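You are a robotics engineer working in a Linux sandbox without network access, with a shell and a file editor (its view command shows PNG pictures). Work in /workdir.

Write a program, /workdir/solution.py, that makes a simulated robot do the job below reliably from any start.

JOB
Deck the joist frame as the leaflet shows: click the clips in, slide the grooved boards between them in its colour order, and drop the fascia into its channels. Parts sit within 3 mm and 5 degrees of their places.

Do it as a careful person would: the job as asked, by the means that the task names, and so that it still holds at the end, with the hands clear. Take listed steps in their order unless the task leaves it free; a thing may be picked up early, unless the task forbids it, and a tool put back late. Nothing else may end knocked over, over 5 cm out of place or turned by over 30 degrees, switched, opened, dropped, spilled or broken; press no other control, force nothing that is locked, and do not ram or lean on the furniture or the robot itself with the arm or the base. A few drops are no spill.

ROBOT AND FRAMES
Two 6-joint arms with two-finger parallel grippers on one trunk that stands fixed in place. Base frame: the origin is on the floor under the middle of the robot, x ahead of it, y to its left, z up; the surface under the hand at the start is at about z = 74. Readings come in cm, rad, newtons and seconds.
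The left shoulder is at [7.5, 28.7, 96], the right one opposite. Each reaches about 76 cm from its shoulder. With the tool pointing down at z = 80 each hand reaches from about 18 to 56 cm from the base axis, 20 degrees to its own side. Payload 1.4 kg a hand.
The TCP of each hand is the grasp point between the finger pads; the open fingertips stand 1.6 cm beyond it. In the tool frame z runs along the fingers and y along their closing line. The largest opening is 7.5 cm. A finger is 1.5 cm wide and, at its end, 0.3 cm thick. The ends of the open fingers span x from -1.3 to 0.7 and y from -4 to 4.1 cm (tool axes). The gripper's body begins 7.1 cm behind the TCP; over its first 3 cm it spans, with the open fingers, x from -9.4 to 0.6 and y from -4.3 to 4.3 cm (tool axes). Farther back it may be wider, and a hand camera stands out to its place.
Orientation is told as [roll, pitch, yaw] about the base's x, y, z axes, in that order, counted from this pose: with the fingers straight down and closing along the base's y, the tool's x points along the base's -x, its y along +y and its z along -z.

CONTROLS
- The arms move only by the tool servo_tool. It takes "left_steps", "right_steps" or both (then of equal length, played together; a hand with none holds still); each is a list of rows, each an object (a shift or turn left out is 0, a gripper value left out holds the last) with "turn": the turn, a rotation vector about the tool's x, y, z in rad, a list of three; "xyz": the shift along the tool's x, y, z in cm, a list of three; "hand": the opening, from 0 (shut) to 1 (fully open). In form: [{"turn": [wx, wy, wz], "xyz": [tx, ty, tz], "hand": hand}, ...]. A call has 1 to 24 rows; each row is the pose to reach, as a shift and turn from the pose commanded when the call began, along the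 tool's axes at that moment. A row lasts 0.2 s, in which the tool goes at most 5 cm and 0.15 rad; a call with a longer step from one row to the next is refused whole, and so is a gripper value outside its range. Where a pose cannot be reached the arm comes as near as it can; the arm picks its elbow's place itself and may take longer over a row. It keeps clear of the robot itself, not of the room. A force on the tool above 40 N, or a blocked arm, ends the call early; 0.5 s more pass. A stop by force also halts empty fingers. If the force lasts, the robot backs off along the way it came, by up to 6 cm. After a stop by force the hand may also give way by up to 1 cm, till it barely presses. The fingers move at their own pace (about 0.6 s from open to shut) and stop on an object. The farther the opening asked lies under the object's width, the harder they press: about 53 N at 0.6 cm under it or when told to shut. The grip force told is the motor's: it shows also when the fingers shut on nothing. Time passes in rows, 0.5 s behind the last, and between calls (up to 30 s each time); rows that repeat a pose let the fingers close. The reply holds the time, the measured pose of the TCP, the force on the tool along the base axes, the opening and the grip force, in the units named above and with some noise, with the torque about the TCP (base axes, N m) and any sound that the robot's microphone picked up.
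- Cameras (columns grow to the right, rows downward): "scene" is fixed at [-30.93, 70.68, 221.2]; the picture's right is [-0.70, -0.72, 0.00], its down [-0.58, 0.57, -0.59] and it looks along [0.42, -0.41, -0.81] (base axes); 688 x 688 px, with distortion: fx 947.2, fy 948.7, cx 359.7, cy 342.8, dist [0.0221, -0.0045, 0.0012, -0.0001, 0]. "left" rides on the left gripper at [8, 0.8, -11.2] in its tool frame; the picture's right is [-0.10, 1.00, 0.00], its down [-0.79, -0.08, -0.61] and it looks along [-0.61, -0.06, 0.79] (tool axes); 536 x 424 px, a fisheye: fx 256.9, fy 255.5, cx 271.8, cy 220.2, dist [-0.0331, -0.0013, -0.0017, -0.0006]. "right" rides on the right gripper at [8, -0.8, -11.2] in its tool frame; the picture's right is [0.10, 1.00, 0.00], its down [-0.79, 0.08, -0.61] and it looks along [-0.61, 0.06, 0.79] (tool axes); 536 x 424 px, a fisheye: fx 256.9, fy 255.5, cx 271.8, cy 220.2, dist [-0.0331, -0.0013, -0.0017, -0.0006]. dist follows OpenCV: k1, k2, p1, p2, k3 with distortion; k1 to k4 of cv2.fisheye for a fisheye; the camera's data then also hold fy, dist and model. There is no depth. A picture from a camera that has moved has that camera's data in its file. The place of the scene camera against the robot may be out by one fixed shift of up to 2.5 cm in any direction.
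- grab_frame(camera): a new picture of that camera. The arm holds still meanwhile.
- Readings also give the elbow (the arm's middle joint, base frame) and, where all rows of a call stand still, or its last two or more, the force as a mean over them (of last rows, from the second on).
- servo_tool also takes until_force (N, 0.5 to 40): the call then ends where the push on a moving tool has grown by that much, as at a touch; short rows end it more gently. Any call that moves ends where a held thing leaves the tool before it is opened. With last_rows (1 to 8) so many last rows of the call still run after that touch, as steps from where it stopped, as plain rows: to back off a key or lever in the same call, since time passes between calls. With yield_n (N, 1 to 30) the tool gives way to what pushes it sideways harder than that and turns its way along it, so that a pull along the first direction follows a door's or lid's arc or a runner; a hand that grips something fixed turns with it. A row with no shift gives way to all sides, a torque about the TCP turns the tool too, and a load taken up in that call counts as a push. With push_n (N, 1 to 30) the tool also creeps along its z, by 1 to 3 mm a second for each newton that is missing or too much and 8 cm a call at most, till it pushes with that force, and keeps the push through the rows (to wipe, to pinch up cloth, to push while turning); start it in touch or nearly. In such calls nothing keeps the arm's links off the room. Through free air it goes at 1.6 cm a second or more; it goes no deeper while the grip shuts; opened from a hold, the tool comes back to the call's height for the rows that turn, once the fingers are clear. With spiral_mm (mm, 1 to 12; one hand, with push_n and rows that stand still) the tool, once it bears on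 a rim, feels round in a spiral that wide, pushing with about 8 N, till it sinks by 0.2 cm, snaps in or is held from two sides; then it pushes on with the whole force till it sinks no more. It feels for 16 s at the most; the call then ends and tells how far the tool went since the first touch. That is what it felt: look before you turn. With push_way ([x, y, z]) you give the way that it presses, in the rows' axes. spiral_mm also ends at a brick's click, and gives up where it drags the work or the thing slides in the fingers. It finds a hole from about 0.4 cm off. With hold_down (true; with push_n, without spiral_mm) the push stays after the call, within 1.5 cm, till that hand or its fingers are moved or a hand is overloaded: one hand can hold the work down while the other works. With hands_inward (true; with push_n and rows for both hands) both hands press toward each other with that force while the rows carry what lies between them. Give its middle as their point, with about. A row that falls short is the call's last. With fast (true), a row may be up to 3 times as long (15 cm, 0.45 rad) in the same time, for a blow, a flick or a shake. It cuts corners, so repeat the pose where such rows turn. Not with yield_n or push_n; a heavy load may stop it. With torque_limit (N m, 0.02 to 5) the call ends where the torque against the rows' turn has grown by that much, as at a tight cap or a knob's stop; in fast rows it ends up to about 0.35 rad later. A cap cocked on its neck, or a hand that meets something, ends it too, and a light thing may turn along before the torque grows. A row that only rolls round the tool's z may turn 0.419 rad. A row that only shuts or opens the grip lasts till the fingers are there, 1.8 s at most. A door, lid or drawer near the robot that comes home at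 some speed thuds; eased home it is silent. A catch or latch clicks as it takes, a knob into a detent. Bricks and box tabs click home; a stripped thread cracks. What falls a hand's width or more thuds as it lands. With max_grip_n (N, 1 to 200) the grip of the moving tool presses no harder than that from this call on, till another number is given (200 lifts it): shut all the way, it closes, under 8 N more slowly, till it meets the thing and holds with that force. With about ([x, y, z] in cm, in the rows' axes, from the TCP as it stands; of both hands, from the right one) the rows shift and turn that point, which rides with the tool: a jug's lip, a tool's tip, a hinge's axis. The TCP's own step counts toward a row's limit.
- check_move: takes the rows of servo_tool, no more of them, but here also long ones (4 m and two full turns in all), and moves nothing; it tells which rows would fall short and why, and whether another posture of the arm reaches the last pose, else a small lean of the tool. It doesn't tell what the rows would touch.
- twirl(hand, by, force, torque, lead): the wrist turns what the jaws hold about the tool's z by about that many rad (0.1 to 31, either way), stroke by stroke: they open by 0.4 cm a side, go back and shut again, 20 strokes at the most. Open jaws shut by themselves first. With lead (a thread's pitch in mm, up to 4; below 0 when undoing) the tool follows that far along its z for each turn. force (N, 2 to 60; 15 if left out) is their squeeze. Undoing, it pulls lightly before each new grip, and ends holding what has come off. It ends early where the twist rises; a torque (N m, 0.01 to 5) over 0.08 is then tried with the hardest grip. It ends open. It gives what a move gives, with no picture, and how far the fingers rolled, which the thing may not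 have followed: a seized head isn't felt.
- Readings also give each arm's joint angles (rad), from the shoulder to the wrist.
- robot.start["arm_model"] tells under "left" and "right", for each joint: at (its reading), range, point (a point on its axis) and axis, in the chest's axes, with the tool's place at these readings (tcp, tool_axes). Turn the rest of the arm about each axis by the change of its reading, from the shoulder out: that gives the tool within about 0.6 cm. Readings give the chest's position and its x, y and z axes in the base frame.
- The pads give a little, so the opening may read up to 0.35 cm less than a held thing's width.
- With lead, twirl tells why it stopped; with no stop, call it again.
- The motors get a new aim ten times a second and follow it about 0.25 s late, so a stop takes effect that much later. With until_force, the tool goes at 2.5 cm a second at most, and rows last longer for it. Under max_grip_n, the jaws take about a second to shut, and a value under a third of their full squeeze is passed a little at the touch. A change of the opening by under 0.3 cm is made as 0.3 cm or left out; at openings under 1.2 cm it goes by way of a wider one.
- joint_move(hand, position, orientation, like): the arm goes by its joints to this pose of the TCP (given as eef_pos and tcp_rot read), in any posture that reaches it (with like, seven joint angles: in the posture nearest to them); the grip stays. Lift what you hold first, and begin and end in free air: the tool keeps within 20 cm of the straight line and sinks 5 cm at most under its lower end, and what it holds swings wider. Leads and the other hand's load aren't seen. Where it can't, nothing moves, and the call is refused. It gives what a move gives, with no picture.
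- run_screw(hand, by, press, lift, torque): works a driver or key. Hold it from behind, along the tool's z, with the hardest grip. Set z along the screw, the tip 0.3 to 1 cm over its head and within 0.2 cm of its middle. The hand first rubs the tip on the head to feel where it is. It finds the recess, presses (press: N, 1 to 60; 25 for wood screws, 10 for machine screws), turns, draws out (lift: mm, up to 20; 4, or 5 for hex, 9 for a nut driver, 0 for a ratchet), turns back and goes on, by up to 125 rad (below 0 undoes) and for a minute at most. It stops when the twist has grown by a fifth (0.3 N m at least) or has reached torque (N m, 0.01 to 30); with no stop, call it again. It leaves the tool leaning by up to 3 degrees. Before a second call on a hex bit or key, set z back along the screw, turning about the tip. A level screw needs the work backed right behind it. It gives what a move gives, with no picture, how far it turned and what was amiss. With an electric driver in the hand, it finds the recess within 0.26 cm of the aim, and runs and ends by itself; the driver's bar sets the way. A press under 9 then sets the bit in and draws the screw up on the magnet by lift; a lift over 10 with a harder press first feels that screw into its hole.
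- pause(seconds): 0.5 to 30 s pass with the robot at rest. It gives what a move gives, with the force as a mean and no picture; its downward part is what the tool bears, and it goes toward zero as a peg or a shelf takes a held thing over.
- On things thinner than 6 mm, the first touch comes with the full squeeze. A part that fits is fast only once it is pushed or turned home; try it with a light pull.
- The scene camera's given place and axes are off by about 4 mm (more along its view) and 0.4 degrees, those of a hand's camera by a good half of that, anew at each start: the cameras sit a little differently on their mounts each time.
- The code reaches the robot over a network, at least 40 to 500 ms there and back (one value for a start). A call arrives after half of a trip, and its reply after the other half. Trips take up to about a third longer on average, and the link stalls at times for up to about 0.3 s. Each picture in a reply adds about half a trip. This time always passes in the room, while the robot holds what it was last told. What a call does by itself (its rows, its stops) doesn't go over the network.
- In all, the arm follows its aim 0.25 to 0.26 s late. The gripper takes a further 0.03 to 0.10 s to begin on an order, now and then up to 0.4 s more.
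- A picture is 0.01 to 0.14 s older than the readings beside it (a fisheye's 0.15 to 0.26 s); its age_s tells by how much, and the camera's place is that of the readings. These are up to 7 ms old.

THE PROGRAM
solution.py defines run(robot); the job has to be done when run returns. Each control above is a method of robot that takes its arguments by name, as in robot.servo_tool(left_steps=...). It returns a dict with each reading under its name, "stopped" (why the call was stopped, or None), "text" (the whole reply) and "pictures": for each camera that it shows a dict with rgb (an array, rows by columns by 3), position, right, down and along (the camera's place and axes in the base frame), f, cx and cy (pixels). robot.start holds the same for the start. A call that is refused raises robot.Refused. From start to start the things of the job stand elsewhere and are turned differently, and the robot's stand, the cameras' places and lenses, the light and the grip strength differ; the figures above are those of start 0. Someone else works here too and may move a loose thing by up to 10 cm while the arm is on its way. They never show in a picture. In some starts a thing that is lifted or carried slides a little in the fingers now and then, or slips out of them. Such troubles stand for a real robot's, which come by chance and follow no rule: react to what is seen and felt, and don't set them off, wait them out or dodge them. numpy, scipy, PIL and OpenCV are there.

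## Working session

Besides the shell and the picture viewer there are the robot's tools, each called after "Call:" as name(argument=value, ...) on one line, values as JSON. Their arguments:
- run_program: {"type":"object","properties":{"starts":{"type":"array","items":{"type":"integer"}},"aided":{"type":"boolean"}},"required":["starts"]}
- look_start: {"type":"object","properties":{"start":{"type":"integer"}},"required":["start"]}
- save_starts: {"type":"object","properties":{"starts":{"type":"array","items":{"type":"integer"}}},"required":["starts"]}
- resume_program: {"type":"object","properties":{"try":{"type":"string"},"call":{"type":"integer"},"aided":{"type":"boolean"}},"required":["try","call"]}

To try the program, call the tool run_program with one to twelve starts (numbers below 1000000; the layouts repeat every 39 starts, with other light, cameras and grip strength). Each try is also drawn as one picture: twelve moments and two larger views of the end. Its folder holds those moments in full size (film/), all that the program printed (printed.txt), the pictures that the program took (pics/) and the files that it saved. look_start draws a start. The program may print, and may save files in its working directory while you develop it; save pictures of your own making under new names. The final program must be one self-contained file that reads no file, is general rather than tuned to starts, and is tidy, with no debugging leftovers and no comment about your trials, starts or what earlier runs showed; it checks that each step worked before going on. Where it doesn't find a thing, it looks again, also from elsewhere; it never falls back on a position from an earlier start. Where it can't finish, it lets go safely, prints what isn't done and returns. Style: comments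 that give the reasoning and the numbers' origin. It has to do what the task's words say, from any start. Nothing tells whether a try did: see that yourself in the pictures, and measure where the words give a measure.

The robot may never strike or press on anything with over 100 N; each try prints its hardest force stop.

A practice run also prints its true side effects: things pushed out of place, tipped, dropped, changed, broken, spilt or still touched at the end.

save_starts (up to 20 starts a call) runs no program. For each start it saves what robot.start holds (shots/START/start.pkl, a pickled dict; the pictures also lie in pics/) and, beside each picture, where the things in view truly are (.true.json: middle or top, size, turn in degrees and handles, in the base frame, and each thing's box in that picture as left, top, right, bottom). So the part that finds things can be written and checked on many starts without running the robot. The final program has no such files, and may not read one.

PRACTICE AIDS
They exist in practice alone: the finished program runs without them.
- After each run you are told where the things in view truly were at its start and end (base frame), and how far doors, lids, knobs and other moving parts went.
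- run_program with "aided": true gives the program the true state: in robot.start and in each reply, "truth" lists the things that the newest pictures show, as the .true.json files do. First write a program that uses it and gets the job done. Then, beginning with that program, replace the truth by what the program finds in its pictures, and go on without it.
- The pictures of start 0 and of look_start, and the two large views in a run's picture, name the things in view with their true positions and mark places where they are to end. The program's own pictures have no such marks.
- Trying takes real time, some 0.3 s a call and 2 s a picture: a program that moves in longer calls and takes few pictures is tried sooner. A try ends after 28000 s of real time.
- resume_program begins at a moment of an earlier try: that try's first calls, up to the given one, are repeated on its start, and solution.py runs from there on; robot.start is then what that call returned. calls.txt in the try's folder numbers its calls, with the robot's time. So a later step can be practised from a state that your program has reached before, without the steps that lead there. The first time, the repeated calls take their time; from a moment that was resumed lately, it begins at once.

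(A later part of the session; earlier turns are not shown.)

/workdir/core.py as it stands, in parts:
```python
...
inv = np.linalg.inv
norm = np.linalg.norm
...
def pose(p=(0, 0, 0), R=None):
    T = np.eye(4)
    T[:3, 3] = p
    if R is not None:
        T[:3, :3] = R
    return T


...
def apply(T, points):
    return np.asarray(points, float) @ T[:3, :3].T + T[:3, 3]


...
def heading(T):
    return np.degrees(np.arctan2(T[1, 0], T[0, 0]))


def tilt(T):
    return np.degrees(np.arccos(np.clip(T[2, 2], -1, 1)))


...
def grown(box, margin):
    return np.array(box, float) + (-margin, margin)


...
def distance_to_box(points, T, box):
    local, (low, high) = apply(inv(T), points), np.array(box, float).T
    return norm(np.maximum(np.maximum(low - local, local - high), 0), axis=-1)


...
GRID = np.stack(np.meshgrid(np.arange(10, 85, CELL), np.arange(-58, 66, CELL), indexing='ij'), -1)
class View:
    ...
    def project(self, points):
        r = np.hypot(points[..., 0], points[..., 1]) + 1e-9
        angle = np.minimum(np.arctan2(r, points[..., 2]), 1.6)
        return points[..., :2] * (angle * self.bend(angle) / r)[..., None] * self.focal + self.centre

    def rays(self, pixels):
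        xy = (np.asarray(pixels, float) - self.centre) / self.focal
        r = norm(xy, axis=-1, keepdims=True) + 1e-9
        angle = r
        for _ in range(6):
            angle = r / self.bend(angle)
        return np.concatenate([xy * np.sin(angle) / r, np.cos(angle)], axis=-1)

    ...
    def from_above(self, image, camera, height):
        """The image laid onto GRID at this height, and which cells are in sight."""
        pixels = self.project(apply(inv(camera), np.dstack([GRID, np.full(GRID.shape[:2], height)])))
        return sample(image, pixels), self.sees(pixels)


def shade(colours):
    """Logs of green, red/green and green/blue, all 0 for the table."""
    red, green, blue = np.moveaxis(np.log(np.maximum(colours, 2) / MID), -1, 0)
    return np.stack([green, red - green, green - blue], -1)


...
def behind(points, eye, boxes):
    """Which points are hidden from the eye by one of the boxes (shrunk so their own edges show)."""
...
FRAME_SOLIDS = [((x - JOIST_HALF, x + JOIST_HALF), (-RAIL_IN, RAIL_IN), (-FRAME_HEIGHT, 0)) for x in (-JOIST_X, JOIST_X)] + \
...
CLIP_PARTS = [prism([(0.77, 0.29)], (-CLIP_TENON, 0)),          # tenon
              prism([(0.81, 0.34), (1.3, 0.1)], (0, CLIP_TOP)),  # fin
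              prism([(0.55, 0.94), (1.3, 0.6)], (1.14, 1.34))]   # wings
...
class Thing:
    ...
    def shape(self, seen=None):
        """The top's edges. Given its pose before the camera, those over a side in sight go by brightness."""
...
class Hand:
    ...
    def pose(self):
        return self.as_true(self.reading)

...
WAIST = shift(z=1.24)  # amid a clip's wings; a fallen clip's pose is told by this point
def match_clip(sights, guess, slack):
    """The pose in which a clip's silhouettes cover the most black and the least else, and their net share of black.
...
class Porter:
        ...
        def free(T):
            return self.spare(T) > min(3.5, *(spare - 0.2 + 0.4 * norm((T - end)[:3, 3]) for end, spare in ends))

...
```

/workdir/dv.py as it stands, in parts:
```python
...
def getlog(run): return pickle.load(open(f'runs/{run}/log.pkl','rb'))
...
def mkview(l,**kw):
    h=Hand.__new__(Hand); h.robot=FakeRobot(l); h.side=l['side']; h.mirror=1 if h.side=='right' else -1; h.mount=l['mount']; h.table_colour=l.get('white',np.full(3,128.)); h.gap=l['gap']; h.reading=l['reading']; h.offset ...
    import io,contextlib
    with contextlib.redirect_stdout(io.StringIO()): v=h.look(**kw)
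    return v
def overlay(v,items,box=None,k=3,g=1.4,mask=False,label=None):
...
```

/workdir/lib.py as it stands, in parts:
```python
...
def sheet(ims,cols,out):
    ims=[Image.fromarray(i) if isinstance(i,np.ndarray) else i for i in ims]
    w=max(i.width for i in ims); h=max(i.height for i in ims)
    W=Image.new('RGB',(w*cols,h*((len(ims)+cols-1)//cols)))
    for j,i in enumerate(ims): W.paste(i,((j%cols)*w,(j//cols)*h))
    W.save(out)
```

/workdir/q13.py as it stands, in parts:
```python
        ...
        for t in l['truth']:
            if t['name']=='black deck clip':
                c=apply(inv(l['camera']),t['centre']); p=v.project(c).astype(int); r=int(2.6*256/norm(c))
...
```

View /workdir/v/a.png

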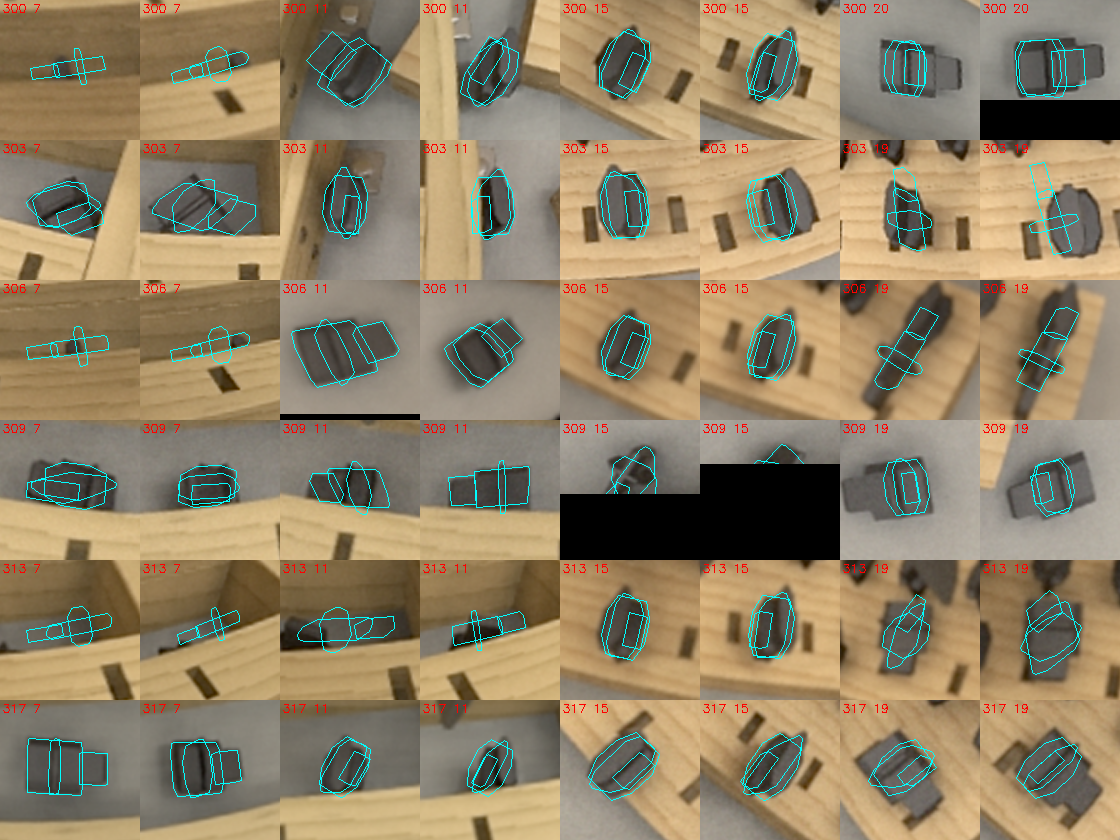

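```bash
cd /workdir && cat > q15.py <<'E'
from dv import *
import sys
def jet(colours):
    green, red, yellow = np.moveaxis(shade(colours), -1, 0)
    around = cv2.morphologyEx(green, cv2.MORPH_CLOSE, np.ones((61, 61)))
    dark = np.minimum(around - 0.2, -0.25) - green
    return np.clip(dark / 0.2, 0, 1) * np.clip((0.3 + 0.3 * np.maximum(-1.2 - green, 0) - yellow) / 0.1, 0, 1) * (red < 0.35)
if __name__=='__main__':
  ims=[]
  for run,i in (('300',7),('303',19),('309',19),('313',11),('317',19),('306',11)):
    l=getlog('055_start'+run)[i]; v=mkview(l); im=overlay(v,[],(20,0,516,424),1.0,label=f'{run} {i}')
    b=(jet(v.colour)*l['free'])[::-1,::-1][:,20:516]
    im[...,0]=np.clip(im[...,0]+b*150,0,255); ims.append(im)
  sheet(ims,3,'v/a.png')
E
python q15.py
```

```text
(no output)
```

View /workdir/v/a.png

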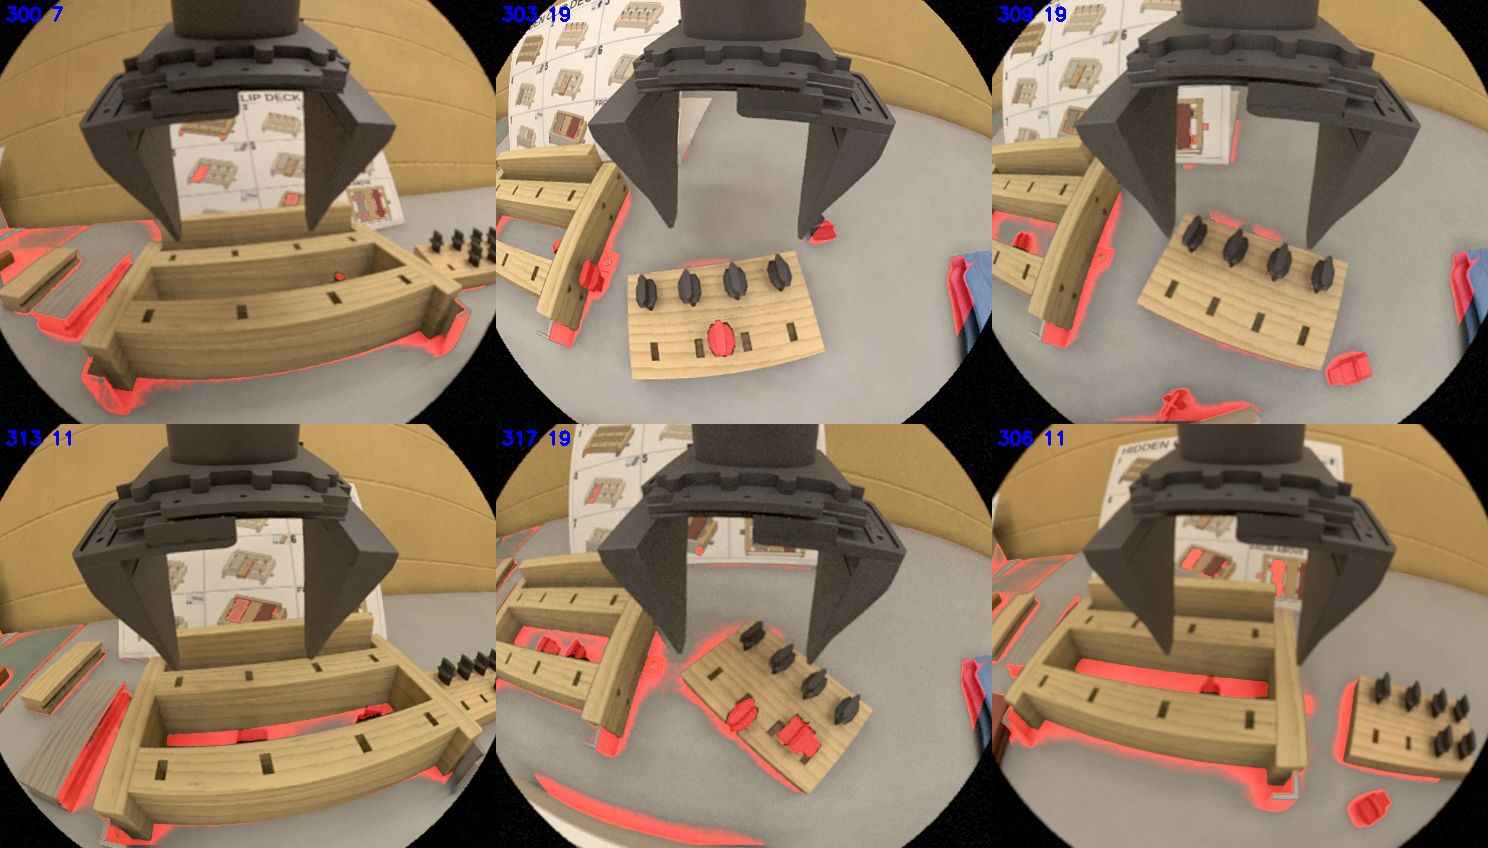

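```bash
cd /workdir && cat > q14.py <<'E'
from dv import *
import glob,time,sys
def rate(view):
    green, red, yellow = np.moveaxis(cv2.GaussianBlur(shade(view.colour),(0,0),0.8), -1, 0)
    own = np.clip((-0.3 - green) / 0.25, 0, 1) * np.clip((0.32 + 0.3 * np.maximum(-1.2 - green, 0) - yellow) / 0.1, 0, 1) * (red < 0.35)
    slope = np.array(np.gradient(green))
    slope *= cv2.dilate(own, np.ones((5, 5))) * view.free / (norm(slope, axis=0) + 0.04)
    flux = np.gradient(slope[0], axis=0) + np.gradient(slope[1], axis=1)
    return (flux + (0.12*own - 0.1) * view.free).astype(np.float32), green, own
RING=(abs(norm(np.mgrid[-7:8,-7:8],axis=0)-6.5)<.6).astype(np.uint8)
def blobs(sights):
    best=[]
    for h in np.arange(75,81.6,.8):
        prod=1
        for view,camera,_ in sights:
            _,green,own=rate(view)
            top,seen=view.from_above(np.dstack([green*view.free,own*view.free]),camera,h)
            top=cv2.GaussianBlur(top,(0,0),1.3)
            prod=prod*np.clip(cv2.erode(top[...,0],RING)-top[...,0],0,.6)*top[...,1]
        best.append(np.sqrt(prod))
    return np.array(best)
def hide(v,cam,frame,p):
    px=np.argwhere(v.free)[:,::-1]; pts=apply(inv(frame)@cam,v.rays(px)*norm(p-cam[:3,3]))
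    h=behind(pts,(inv(frame)@cam)[:3,3],[grown(b,.15) for b in FRAME_SOLIDS]); v.free=v.free.copy(); v.free[px[h,1],px[h,0]]=0
ims=[]
for run in sys.argv[1:]:
    L=getlog('055_start'+run)
    for i,l in enumerate(L):
        if 'spot' not in l or l['n']!=2: continue
        sights=[]
        for m in L[i-1:i+1]:
            v=mkview(m); v.free=m['free']; sights.append((v,m['camera'],None))
        tr=[t for t in l['truth'] if t['name']=='black deck clip' and abs(t['centre'][2]-76.6)+t['tilt']>.15]
        t=min(tr,key=lambda t:norm(np.array(t['centre'][:2])-l['spot'][:2]))
        B=blobs(sights); B2=B.copy(); B[:,norm(GRID-t['centre'][:2],axis=2)>3]=0
        k=np.unravel_index(B.argmax(),B.shape); p=np.r_[GRID[k[1:]],75+.8*k[0]]
        for v,cam,_ in sights: hide(v,cam,l['frame'],p)
        sights=[(v,cam,rate(v)[0]) for v,cam,_ in sights]
        t0=time.time(); T,sh=match_clip(sights,pose(p),(0.6,180)); c=apply(T,(0,0,-.64))
        for u in l['truth']:
            if u['name']=='black deck clip': B2[:,norm(GRID-u['centre'][:2],axis=2)<3.5]=0
        B2[:,distance_to_box(np.dstack([GRID,np.full(GRID.shape[:2],76)]),l['frame'],((-28,14),(-50,40),(-8,6)))>0]=0
        k2=np.unravel_index(B2.argmax(),B2.shape)
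        print(run,i,'fr',apply(inv(l['frame']),c).round(1),'blob %.2f other %.2f'%(B.max(),B2.max()),apply(inv(l['frame']),np.r_[GRID[k2[1:]],75+.8*k2[0]]).round(0),'share %.3f'%sh,'err',(c-t['centre']).round(1),'tilt %.0f/%.0f yaw %.0f/%.0f'%(tilt(T),t['tilt'],heading(T)%180,(t['yaw']+90)%180))
        for v,cam,b in sights:
            px=v.project(apply(inv(cam),c)).astype(int); im=(255*(v.rgb/255.)**(1/1.5)).astype(np.uint8); im=cv2.resize(im,None,fx=2,fy=2,interpolation=cv2.INTER_CUBIC)
            for part in CLIP_PARTS:
                cv2.polylines(im,[cv2.convexHull((2*v.project(apply(inv(cam)@T@inv(WAIST),part))+.5).astype(np.int32))],True,(0,255,255),1)
            im=np.pad(im,((200,200),(200,200),(0,0)))[2*px[1]+130:2*px[1]+270,2*px[0]+130:2*px[0]+270][::-1,::-1].copy()
            cv2.putText(im,f'{run} {i}',(2,12),0,.4,(255,0,0),1); ims.append(im)
sheet(ims,8,'v/a.png')
E
python q14.py 300 303 306 309 313 317
```

```text
300 7 fr [-0.5 -6.1 -3.2] blob 0.04 other 0.11 [ -9. -11.  -3.] share 0.026 err [-0.2 -0.1 -0. ] tilt 4/0 yaw 6/178
300 11 fr [ -3.9 -16.2  -3.1] blob 0.44 other 0.14 [ -3. -10.   2.] share 0.123 err [-0.1  0.2  0.1] tilt 2/0 yaw 168/168
300 15 fr [ -4.6 -25.3  -1.4] blob 0.53 other 0.46 [-2. -9.  1.] share 0.101 err [ 0.1  0.2 -0.2] tilt 8/0 yaw 165/163
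300 20 fr [-12.2 -28.9  -4.2] blob 0.54 other 0.59 [ -2. -10.   0.] share 0.112 err [-0.   0.3 -0. ] tilt 69/74 yaw 7/9
303 7 fr [-0.5 -8.6 -4.1] blob 0.30 other 0.05 [ 2. 11. -4.] share 0.068 err [-0.1  0.   0.1] tilt 85/74 yaw 128/134
303 11 fr [ -2.8 -14.9  -3.2] blob 0.37 other 0.21 [-9. 12. -4.] share 0.107 err [-0.  0. -0.] tilt 3/0 yaw 4/5
303 15 fr [ -6.3 -28.6  -1.2] blob 0.54 other 0.03 [ 2. 10. -4.] share 0.103 err [-0.   0.1  0. ] tilt 2/0 yaw 14/15
303 19 fr [ -6.4 -28.4  -1. ] blob 0.54 other 0.32 [  3. -37.  -1.] share 0.100 err [-0.1  0.3  0.2] tilt 12/0 yaw 19/15
306 7 fr [-43.4 -63.   -4.6] blob 0.00 other 0.06 [-10. -11.  -2.] share 0.000 err [-42.1 -57.1  -1.4] tilt 0/0 yaw 0/179Traceback (most recent call last):
  File "/workdir/q14.py", line 50, in <module>
    cv2.putText(im,f'{run} {i}',(2,12),0,.4,(255,0,0),1); ims.append(im)
    ~~~~~~~~~~~^^^^^^^^^^^^^^^^^^^^^^^^^^^^^^^^^^^^^^^^^
cv2.error: OpenCV(4.12.0) :-1: error: (-5:Bad argument) in function 'putText'
> Overload resolution failed:
>  - Layout of the output array img is incompatible with cv::Mat
>  - Expected Ptr<cv::UMat> for argument 'img'
```

View /workdir/v/a.png

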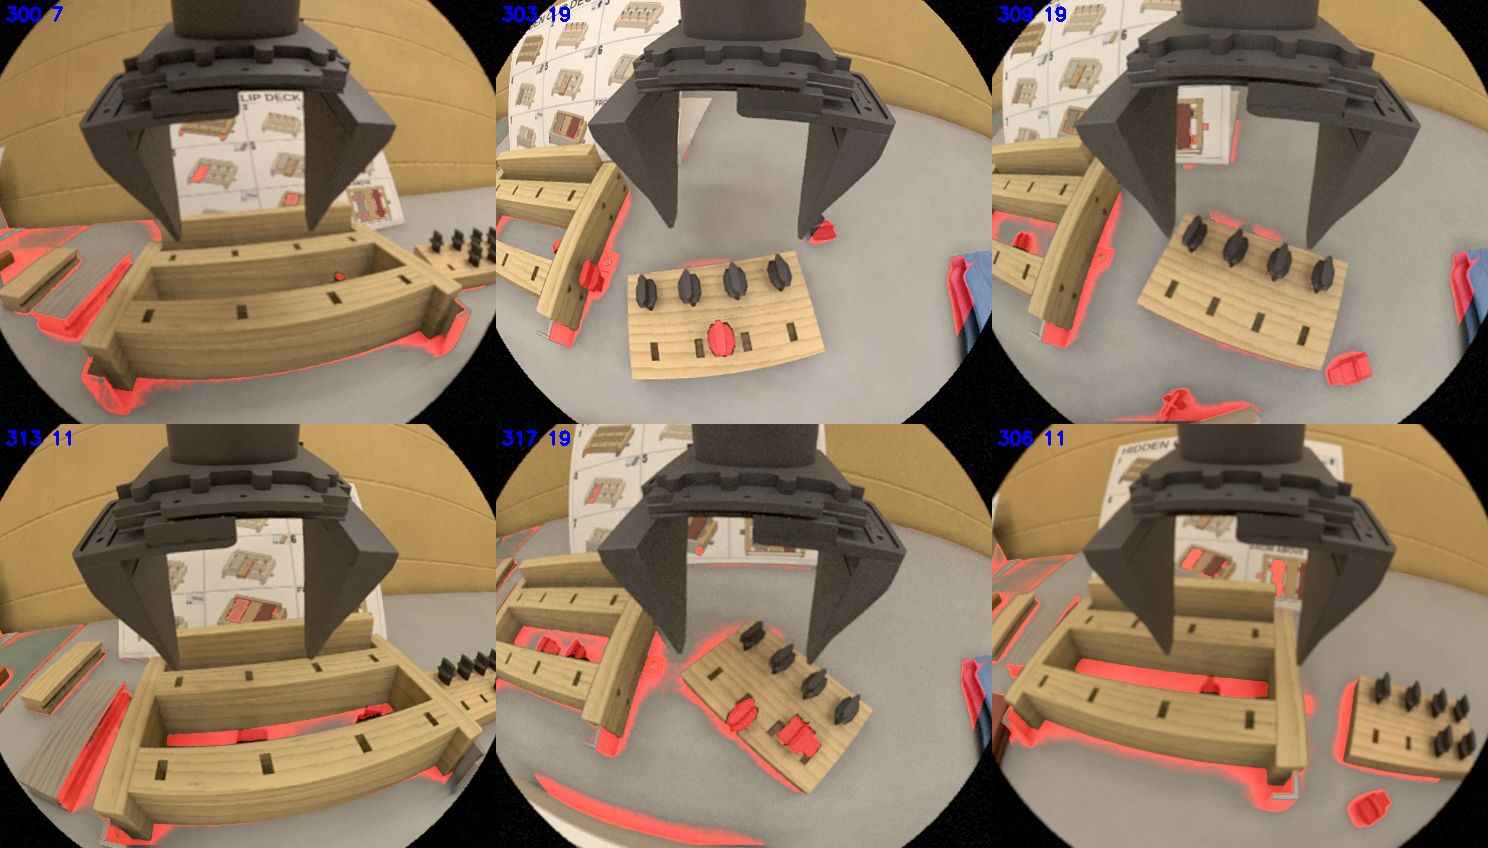

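```bash
cd /workdir && sed -i 's/        for v,cam,b in sights:/        for v,cam,b in sights if sh>0 else []:/' q14.py && python q14.py 306 309 313 317
```

```text
306 7 fr [-43.4 -63.   -4.6] blob 0.00 other 0.06 [-10. -11.  -2.] share 0.000 err [-42.1 -57.1  -1.4] tilt 0/0 yaw 0/179
306 11 fr [-11.2 -20.7  -4.2] blob 0.60 other 0.21 [ -4. -10.   2.] share 0.113 err [ 0.2  0.1 -0. ] tilt 73/74 yaw 24/24
306 15 fr [ -7.4 -26.2  -1.6] blob 0.54 other 0.13 [-3. -9.  1.] share 0.097 err [ 0.4  0.1 -0.4] tilt 2/0 yaw 164/164
306 19 fr [ -6.5 -32.6  -1.5] blob 0.40 other 0.51 [ -2. -10.   1.] share 0.071 err [0.4 0.1 0.2] tilt 70/90 yaw 7/159
309 7 fr [-0.2 -2.5 -5.4] blob 0.58 other 0.14 [-7. 11. -4.] share 0.072 err [ 0.8  0.3 -1.6] tilt 85/118 yaw 171/179
309 11 fr [-1.  -0.9 -4.3] blob 0.58 other 0.33 [-9. 11. -2.] share 0.082 err [ 0.2  0.2 -0.1] tilt 71/74 yaw 177/0
309 15 fr [-12.6 -25.   -3.8] blob 0.28 other 0.47 [-2. -5. -1.] share 0.153 err [ 0.1  0.2 -0.1] tilt 91/90 yaw 104/159
309 19 fr [ -8.6 -39.1  -4.4] blob 0.59 other 0.54 [-1. -5. -2.] share 0.108 err [-0.   0.3 -0.2] tilt 72/74 yaw 13/16
313 7 fr [ 1.  -8.9 -4.1] blob 0.02 other 0.10 [ 2. 11. -4.] share 0.024 err [ 1.9 -1.5  0.1] tilt 86/74 yaw 7/177
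313 11 fr [-0.7 -6.5 -2.9] blob 0.43 other 0.07 [ 2. 11. -4.] share 0.044 err [0.1 0.4 0.3] tilt 45/180 yaw 155/58
313 15 fr [ -4.4 -23.4  -1.4] blob 0.51 other 0.28 [ -3. -11.   2.] share 0.085 err [ 0.7  0.1 -0.2] tilt 18/0 yaw 172/173
313 19 fr [ -3.3 -26.7  -2.2] blob 0.32 other 0.29 [-1. -1. -2.] share 0.087 err [ 0.4  0.2 -0. ] tilt 76/74 yaw 85/89
317 7 fr [-0.2  1.4 -4.4] blob 0.59 other 0.39 [ -9. -12.  -4.] share 0.122 err [ 0.1 -0.1 -0.2] tilt 78/74 yaw 173/176
317 11 fr [-1.2 -5.7 -3.2] blob 0.55 other 0.24 [-9. 12. -3.] share 0.097 err [ 0.1 -0.1  0. ] tilt 2/0 yaw 170/168
317 15 fr [ -5.7 -24.9  -1.1] blob 0.53 other 0.29 [-2. -2. -1.] share 0.104 err [ 0.1 -0.1  0.1] tilt 5/0 yaw 144/144
317 19 fr [ -7.  -29.8  -2.1] blob 0.58 other 0.40 [-2. -9.  0.] share 0.096 err [-0.  -0.   0.1] tilt 71/74 yaw 144/141
```

```bash
cd /workdir && cat src/78_fallen.py | head -120; sed -n 1,140p src/70_porter.py
```

```text
# ---------------------------------------------------------------------------
# A fascia that has fallen over
# ---------------------------------------------------------------------------

class Righter:
    """Flat, the fascia is as wide as the fingers open. So they draw it before the channels and tip it up against those."""

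    def __init__(self, porter):
        self.porter, self.room, self.fascia = porter, porter.room, porter.thing
        self.goal = self.room.frame @ shift(CHANNEL_FRONT - FALLEN[1] / 2 - 1.4, 0, FALLEN[2] - FRAME_HEIGHT) @ spin(yaw=90)

    def errors(self, T):
        """How far it lies out from the channels, aside, and askew."""
        aside, out = (inv(self.goal) @ T)[:2, 3]
        return out, aside, (heading(inv(self.goal) @ T) + 90) % 180 - 90

    def steps(self, T):
        """(Where to press along it, its next place). Drawn by its middle it slides; by one end it turns about the other."""
        out, aside, askew = self.errors(T)
        ways = [(2 * np.cos(angle), 2 * np.sin(angle)) for angle in np.radians(range(0, 360, 45))]
        for way in ways + [(-aside, -out)] * bool(np.hypot(out, aside) < 3):
            yield 0, pose(self.goal[:3, :2] @ way) @ T
        for end, angle in itertools.product((-1, 1), [-7, 7] + [-askew] * bool(abs(askew) < 7)):
            hinge = shift(-end * FALLEN[0] / 2)
            yield 10 * end, T @ hinge @ spin(yaw=angle) @ inv(hinge)

    def route(self):
        """Best-first search for steps to the goal. Each counts 2 cm, more where it is tight, and a new hold 6 cm."""
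        room, rim = self.room, self.fascia.shape().points[::4] - UP / 2
        obstacles, table = room.obstacles(self.fascia), grown(BENCH, 2.5)

        def leeway(T):  # from all else, and within the table; its outline is drawn in a little, to tell a touch from worse
            outline = apply(T, rim * (0.96, 0.87, 1))
            return np.array([min(distance_to_box(outline, *obstacle).min() for obstacle in obstacles),
                             -distance_to_box(outline, room.frame, table).max()])

        least, order = np.minimum(leeway(self.fascia.T), 0.8) - 0.1, itertools.count(1)
        queue, seen = [(0, 0, 0, [(None, self.fascia.T)])], set()
        while queue and len(seen) < 2000:
            *_, cost, steps = heapq.heappop(queue)
            errors = np.array(self.errors(steps[-1][1]))
            if np.all(np.abs(errors) < (0.2, 0.2, 3)):
                return steps[1:]
            if tuple(errors // (1.5, 1.5, 4)) not in seen:
                seen.add(tuple(errors // (1.5, 1.5, 4)))
                for along, T in self.steps(steps[-1][1]):
                    spare, (out, aside, askew) = leeway(T), self.errors(T)
                    # Nearer to the robot than 25 cm an arm gets cramped, and at 20 cm it meets the robot's body.
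                    cramped = 25 - min(T[0, 3], *(apply(place, (along, 0, 0))[0] for place in (T, steps[-1][1])))
                    if np.all(spare > least) and cramped < 5:
                        total = cost + 2 + 2 * max(0, 2 - spare[0]) + 2 * max(0, cramped) + 6 * (along != steps[-1][0])
                        heapq.heappush(queue, (total + 1.5 * np.hypot(out, aside) + 0.6 * abs(askew), next(order), total, steps + [(along, T)]))
        raise Setback('the fallen fascia is hemmed in')

    def draw(self):
        """Follow the route for as long as one hold will do."""
        T, steps = self.fascia.T, self.route()
        along, run = next(itertools.groupby(steps, lambda step: step[0]))
        places, options = [place for _, place in run], []
        for hand, lean, yaw in itertools.product(self.room.hands, (20, 0, -15), (0, -35, 35, -75, 75)):
            tool = inv(T) @ tool_at(apply(T, (along, 0, 0)), lean, yaw) @ inv(POINT)
            costs = (self.porter.drawing_cost(hand, place @ tool) for place in [shift(z=3) @ T, T] + places)
            costs = list(itertools.takewhile(lambda cost: cost < 8, costs))
            if len(costs) > 2 and not self.porter.is_barred(hand, T @ tool):
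                options.append((np.mean(costs) - 2 * len(costs) + 0.02 * abs(yaw), hand, tool, places[:len(costs) - 2]))
        if not options:
            raise Setback('no hand reaches the fallen fascia')
        _, hand, tool, places = min(options, key=lambda option: option[0])
        print('DRAW', hand.side, along, len(places), [s[0] for s in steps], np.array(self.errors(T)), np.array(self.errors(places[-1])))  #DBG
        self.porter.draw(hand, tool, places[::-2][::-1])
        self.room.sight(hand, self.fascia)

    def tip_up(self):
        """Shut fingertips push it against the channels with 7 N, 3 cm too deep, and their friction takes its near edge up."""
        room, (_, width, thickness) = self.room, FALLEN

        def tool(x, z, yaw, roll=22):  # rolled, so that the tips touch before the fingers' backs
            return room.frame @ shift(CHANNEL_FRONT + x, 0, z - FRAME_HEIGHT) @ spin(pitch=-roll) @ tool_at((0, 0, 0), 0, yaw) @ inv(POINT)

        def arc(angle):  # the push eases as it nears the upright, or it would go over the channels' rims
            radius, angle = width - np.interp(angle, (40, 75), (3, 1)), np.radians(angle)
            return (0.5 - thickness) * np.sin(angle) - radius * np.cos(angle), radius * np.sin(angle) + 0.5 * np.cos(angle) + min(angle, 0.5)

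        start = -width - self.errors(self.fascia.T)[0] - 2.8
        options = [(sum(hand.strain(T) for T in tools) - roll / 5, hand, yaw, roll)
                   for hand, yaw, roll in itertools.product(room.hands, (-90, 90), (-8, 0, 10, 22))
                   for tools in [[tool(start, 0, yaw, roll), tool(start, 5, yaw, roll), tool(*arc(0), yaw), tool(*arc(85), yaw)]]
                   if min(hand.off_body(T, 0) for T in tools) > 0.5 and not self.porter.is_barred(hand, tools[0])]
        cost, hand, yaw, roll = min(options, key=lambda option: option[0], default=(np.inf, None, None, None))
        if cost == np.inf:
            raise Setback('no hand can tip the fascia up')
        print('TIP', hand.side, cost, yaw, roll)  #DBG
        self.porter.approach(hand, tool(start, 0, yaw, roll), 5, 0)
        room.sight_frame(hand, hand.look())
        hand.settle(tool(start, 1.2, yaw, roll), 0.3, 2, 0.3)
        hand.slide((tool(start, -0.2, yaw, roll) - hand.pose)[:3, 3], pace=0.5)
        hand.move(*(tool(*arc(angle), yaw) for angle in (0, 15, 30, 45, 60, 75, 85)), pace=0.5)
        hand.slide(6 * UP, pace=1)
        self.fascia.size = STANDING
        self.fascia.rest_at(room.frame @ shift(CHANNEL_FRONT - thickness / 2) @ spin(yaw=90))
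        room.review()

    def stand_up(self):
        for _ in range(10):
            self.room.find(self.fascia)
            if self.fascia.size == STANDING:
                return
            # Its ends overlap the channels' fronts by 1.2 cm.
            if np.all(np.abs(self.errors(self.fascia.T)) < (1.4, 0.6, 6)):
                return self.tip_up()
            self.draw()
        raise Setback('the fallen fascia does not get before the channels')


# ---------------------------------------------------------------------------
# Picking up and setting down the long parts
# ---------------------------------------------------------------------------

# The table round the frame, less 3 cm at its edges, and the strip before the frame that the boards are fed along.
BENCH = ((-25.5, 12.5), (-46, 37), (-FRAME_HEIGHT, 0))
FEED_STRIP = ((-25, -10), (-9.2, 9.2), (-FRAME_HEIGHT, 5))
SPOTS = [shift(x, y, -FRAME_HEIGHT) @ spin(yaw=yaw)
         for x in range(-24, 12, 3) for y in range(-42, 37, 3) for yaw in range(0, 180, 30)]
DRAG_GAP = 2.0


def grasp(behind, depth, lean):
    """Tool pose in a long thing's axes: across its width, with the fingertips this deep under its top."""
    return tool_at((-behind, 0, -depth), lean) @ inv(FINGERTIP)


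class Porter:
    """Brings a board or the fascia into a hand that can also do what comes next with it.

    `grasps` are (cost, tool pose in the thing's axes); a way is a hand and the index of a grasp.
    """

    def __init__(self, room, thing, grasps):
        self.room, self.thing, self.grasps = room, thing, grasps
        self.barred = []  # (hand, tool pose) that the arm fell short of
        self.all_ways = [(hand, k) for hand in room.hands for k in range(len(grasps))]
        self.hand = self.held = self.origin = self.watcher = None

    @property
    def gap(self):
        return self.thing.size[1] + 1.3

    def is_barred(self, hand, tool):
        return any(other is hand and norm((T - tool)[:3, 3]) < 3 and norm(rotvec(inv(T) @ tool)) < 0.3 for other, T in self.barred)

    def ways(self, places, among=None, flips=(0, 180), but=()):
        """The ways that can hold the thing in all these places and lift it off the first: {way: (cost, flip)}."""
        found = {}
        for hand, k in self.all_ways if among is None else among:
            cost, tool = self.grasps[k]
            for flip in flips:
                tools = [place @ spin(yaw=flip) @ tool for place in places]
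                tools.append(shift(z=4) @ tools[0])
                if self.is_barred(hand, tools[0]):
                    continue
                strain = 0
                for T in tools:
                    strain += hand.strain(T) / len(tools)
                    if strain == np.inf:
                        break
                else:
                    spare = min(self.room.clearance(hand, T, self.gap, (self.thing, *but)) for T in tools)
                    if spare > 0.4 and (but or self.room.in_sight(hand, shift(z=3) @ tools[0], self.thing, places[0]) > 0.6):
                        found[hand, k] = min(found.get((hand, k), (np.inf,)), (cost + strain + 3 * max(0, 2 - spare), flip))
        return found

    def room_round(self, spot, keep_clear=()):
        """How far the thing, lying there, is from all else; 0 if it is off the table."""
        room = self.room
        outline = apply(spot, self.thing.shape().points) * (1, 1, 0) + (0, 0, TABLE + 1)
        if distance_to_box(outline, room.frame, BENCH).max() > 0:
            return 0
        return min(distance_to_box(outline, T, box).min() for T, box in room.obstacles(self.thing) + [(room.frame, box) for box in keep_clear])

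    def relocate(self, onward, keep_clear=()):
        """Move the thing to a spot nearby with 2.5 cm of room all round, from which one of the `onward` ways can take it with ease."""
        thing, options = self.thing, []
        here = self.ways([thing.T])
        spots = [self.room.frame @ shift(z=thing.size[2]) @ spot for spot in SPOTS] if here else []

        def effort(spot):  # the way there, and how near the table's front edge it would come if it fell over
            brink = apply(inv(self.room.frame) @ spot, corners(thing.box))[:, 0].min() - BENCH[0][0]
            return 0.15 * norm((spot - thing.T)[:2, 3]) + 0.4 * max(0, thing.size[2] - 1 - brink)

        for extra, spot in sorted(((effort(spot), spot) for spot in spots), key=lambda pair: pair[0]):
            if len(options) > 400 or (options and extra > min(option[0] for option in options) - 1):
                break
            if self.room_round(spot, keep_clear) < 2.5:
                continue
            after = [cost + onward[way][0] - min(onward.values())[0] for way, (cost, _) in self.ways([spot], onward).items()]
            for way, (cost, flip) in self.ways([spot], here).items() if after else ():
                turn = norm(rotvec(inv(thing.T) @ spot @ spin(yaw=flip - here[way][1])))
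                options.append((extra + turn + min(after) + cost + here[way][0] - min(here.values())[0], way, spot @ spin(yaw=flip)))
        if not options:
            return self.drag()
        _, way, spot = min(options, key=lambda option: option[0])
        print('RELOCATE', self.thing.name, way[0].side, way[1], _, show(inv(self.room.frame) @ spot))  #DBG
        self.pick(way, here[way][1])
        self.put(spot)

    def approach(self, hand, tool, above, gap):
        try:
            self.room.travel(hand, hand.drawn_in(shift(z=above) @ tool), gap)
        except Setback:
            if hand.told('out of reach'):
                self.barred.append((hand, tool))
            raise

    def drawing_cost(self, hand, T):
        spare = self.room.clearance(hand, T, DRAG_GAP, [self.thing])
        return hand.strain(T) + max(0, 2 - spare) if spare > 0.3 else np.inf

    def drag(self):
        """Where the fingers cannot get astride a board, their tips draw it out by its top."""
        room, thing, options = self.room, self.thing, []
        tools = [(hand, tool_at(thing.T[:3, 3], lean, yaw) @ inv(POINT))
                 for hand in room.hands for lean in (30, 15, 0, -15, -25) for yaw in (-60, -30, 0, 30, 60)]

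        cost = self.drawing_cost
        tools = [(cost(hand, T) + cost(hand, shift(z=3) @ T), hand, T) for hand, T in tools if thing.size == BOARD]
        tools = [tool for tool in tools if tool[0] < np.inf]
        for length, angle in itertools.product((4, 6, 9) if tools else (), np.radians(range(0, 360, 30))):
            way = length * np.array([np.cos(angle), np.sin(angle), 0])
            rooms = [self.room_round(pose(part * way) @ thing.T) for part in (0, 0.25, 0.5, 0.75, 1)]
            if rooms[-1] > 1.5 and min(rooms) > min(rooms[0], 1) - 0.1:
                after = min(self.ways([pose(way) @ thing.T]).values(), default=(np.inf,))[0]
                options += [(after + 0.15 * length + first + cost(hand, pose(way) @ T), hand, T, way) for first, hand, T in tools]
        total, hand, tool, way = min(options, key=lambda option: option[0], default=(np.inf, None, None, None))
        if total == np.inf:
            raise Setback(f'no hand can move the {thing.name} to a better place')
        print('DRAG', hand.side, total, show(tool @ pose(R=DOWN)), way)  #DBG
        self.draw(hand, inv(thing.T) @ tool, [pose(way) @ thing.T])
        thing.T = None

    def draw(self, hand, tool, places):
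        """Press on the thing's top with the tool in this pose on it, and lead it through these places."""
        room, thing = self.room, self.thing
        self.approach(hand, thing.T @ tool, 3, DRAG_GAP)
        room.sight(hand, thing)
        hand.settle(shift(z=1) @ thing.T @ tool, 0.3, 2, 0.3)
        # A command 1.2 cm too deep presses with 3 to 7 N, several times the thing's weight.
        hand.slide(((thing.T @ tool - hand.pose)[2, 3] - 1.2) * UP, pace=0.8)
        touch = inv(thing.T) @ hand.pose
        hand.follow([hand.as_read(place @ inv(thing.T) @ hand.as_true(hand.aim)) for place in places], pace=0.8)
        # The table's friction holds the arm back by a centimetre, and the fingertips by 5 mm more than the readings tell.
        last_leg = ((places[-1] - [thing.T, *places][-2]) @ touch)[:3, 3]
        for _ in range(4):
            miss = ((places[-1] @ touch - hand.pose)[:3, 3] + 0.5 * last_leg / norm(last_leg)) * (1, 1, 0)
            if norm(miss) > 0.2 and norm((hand.aim - hand.reading)[:2, 3]) < 3:
```

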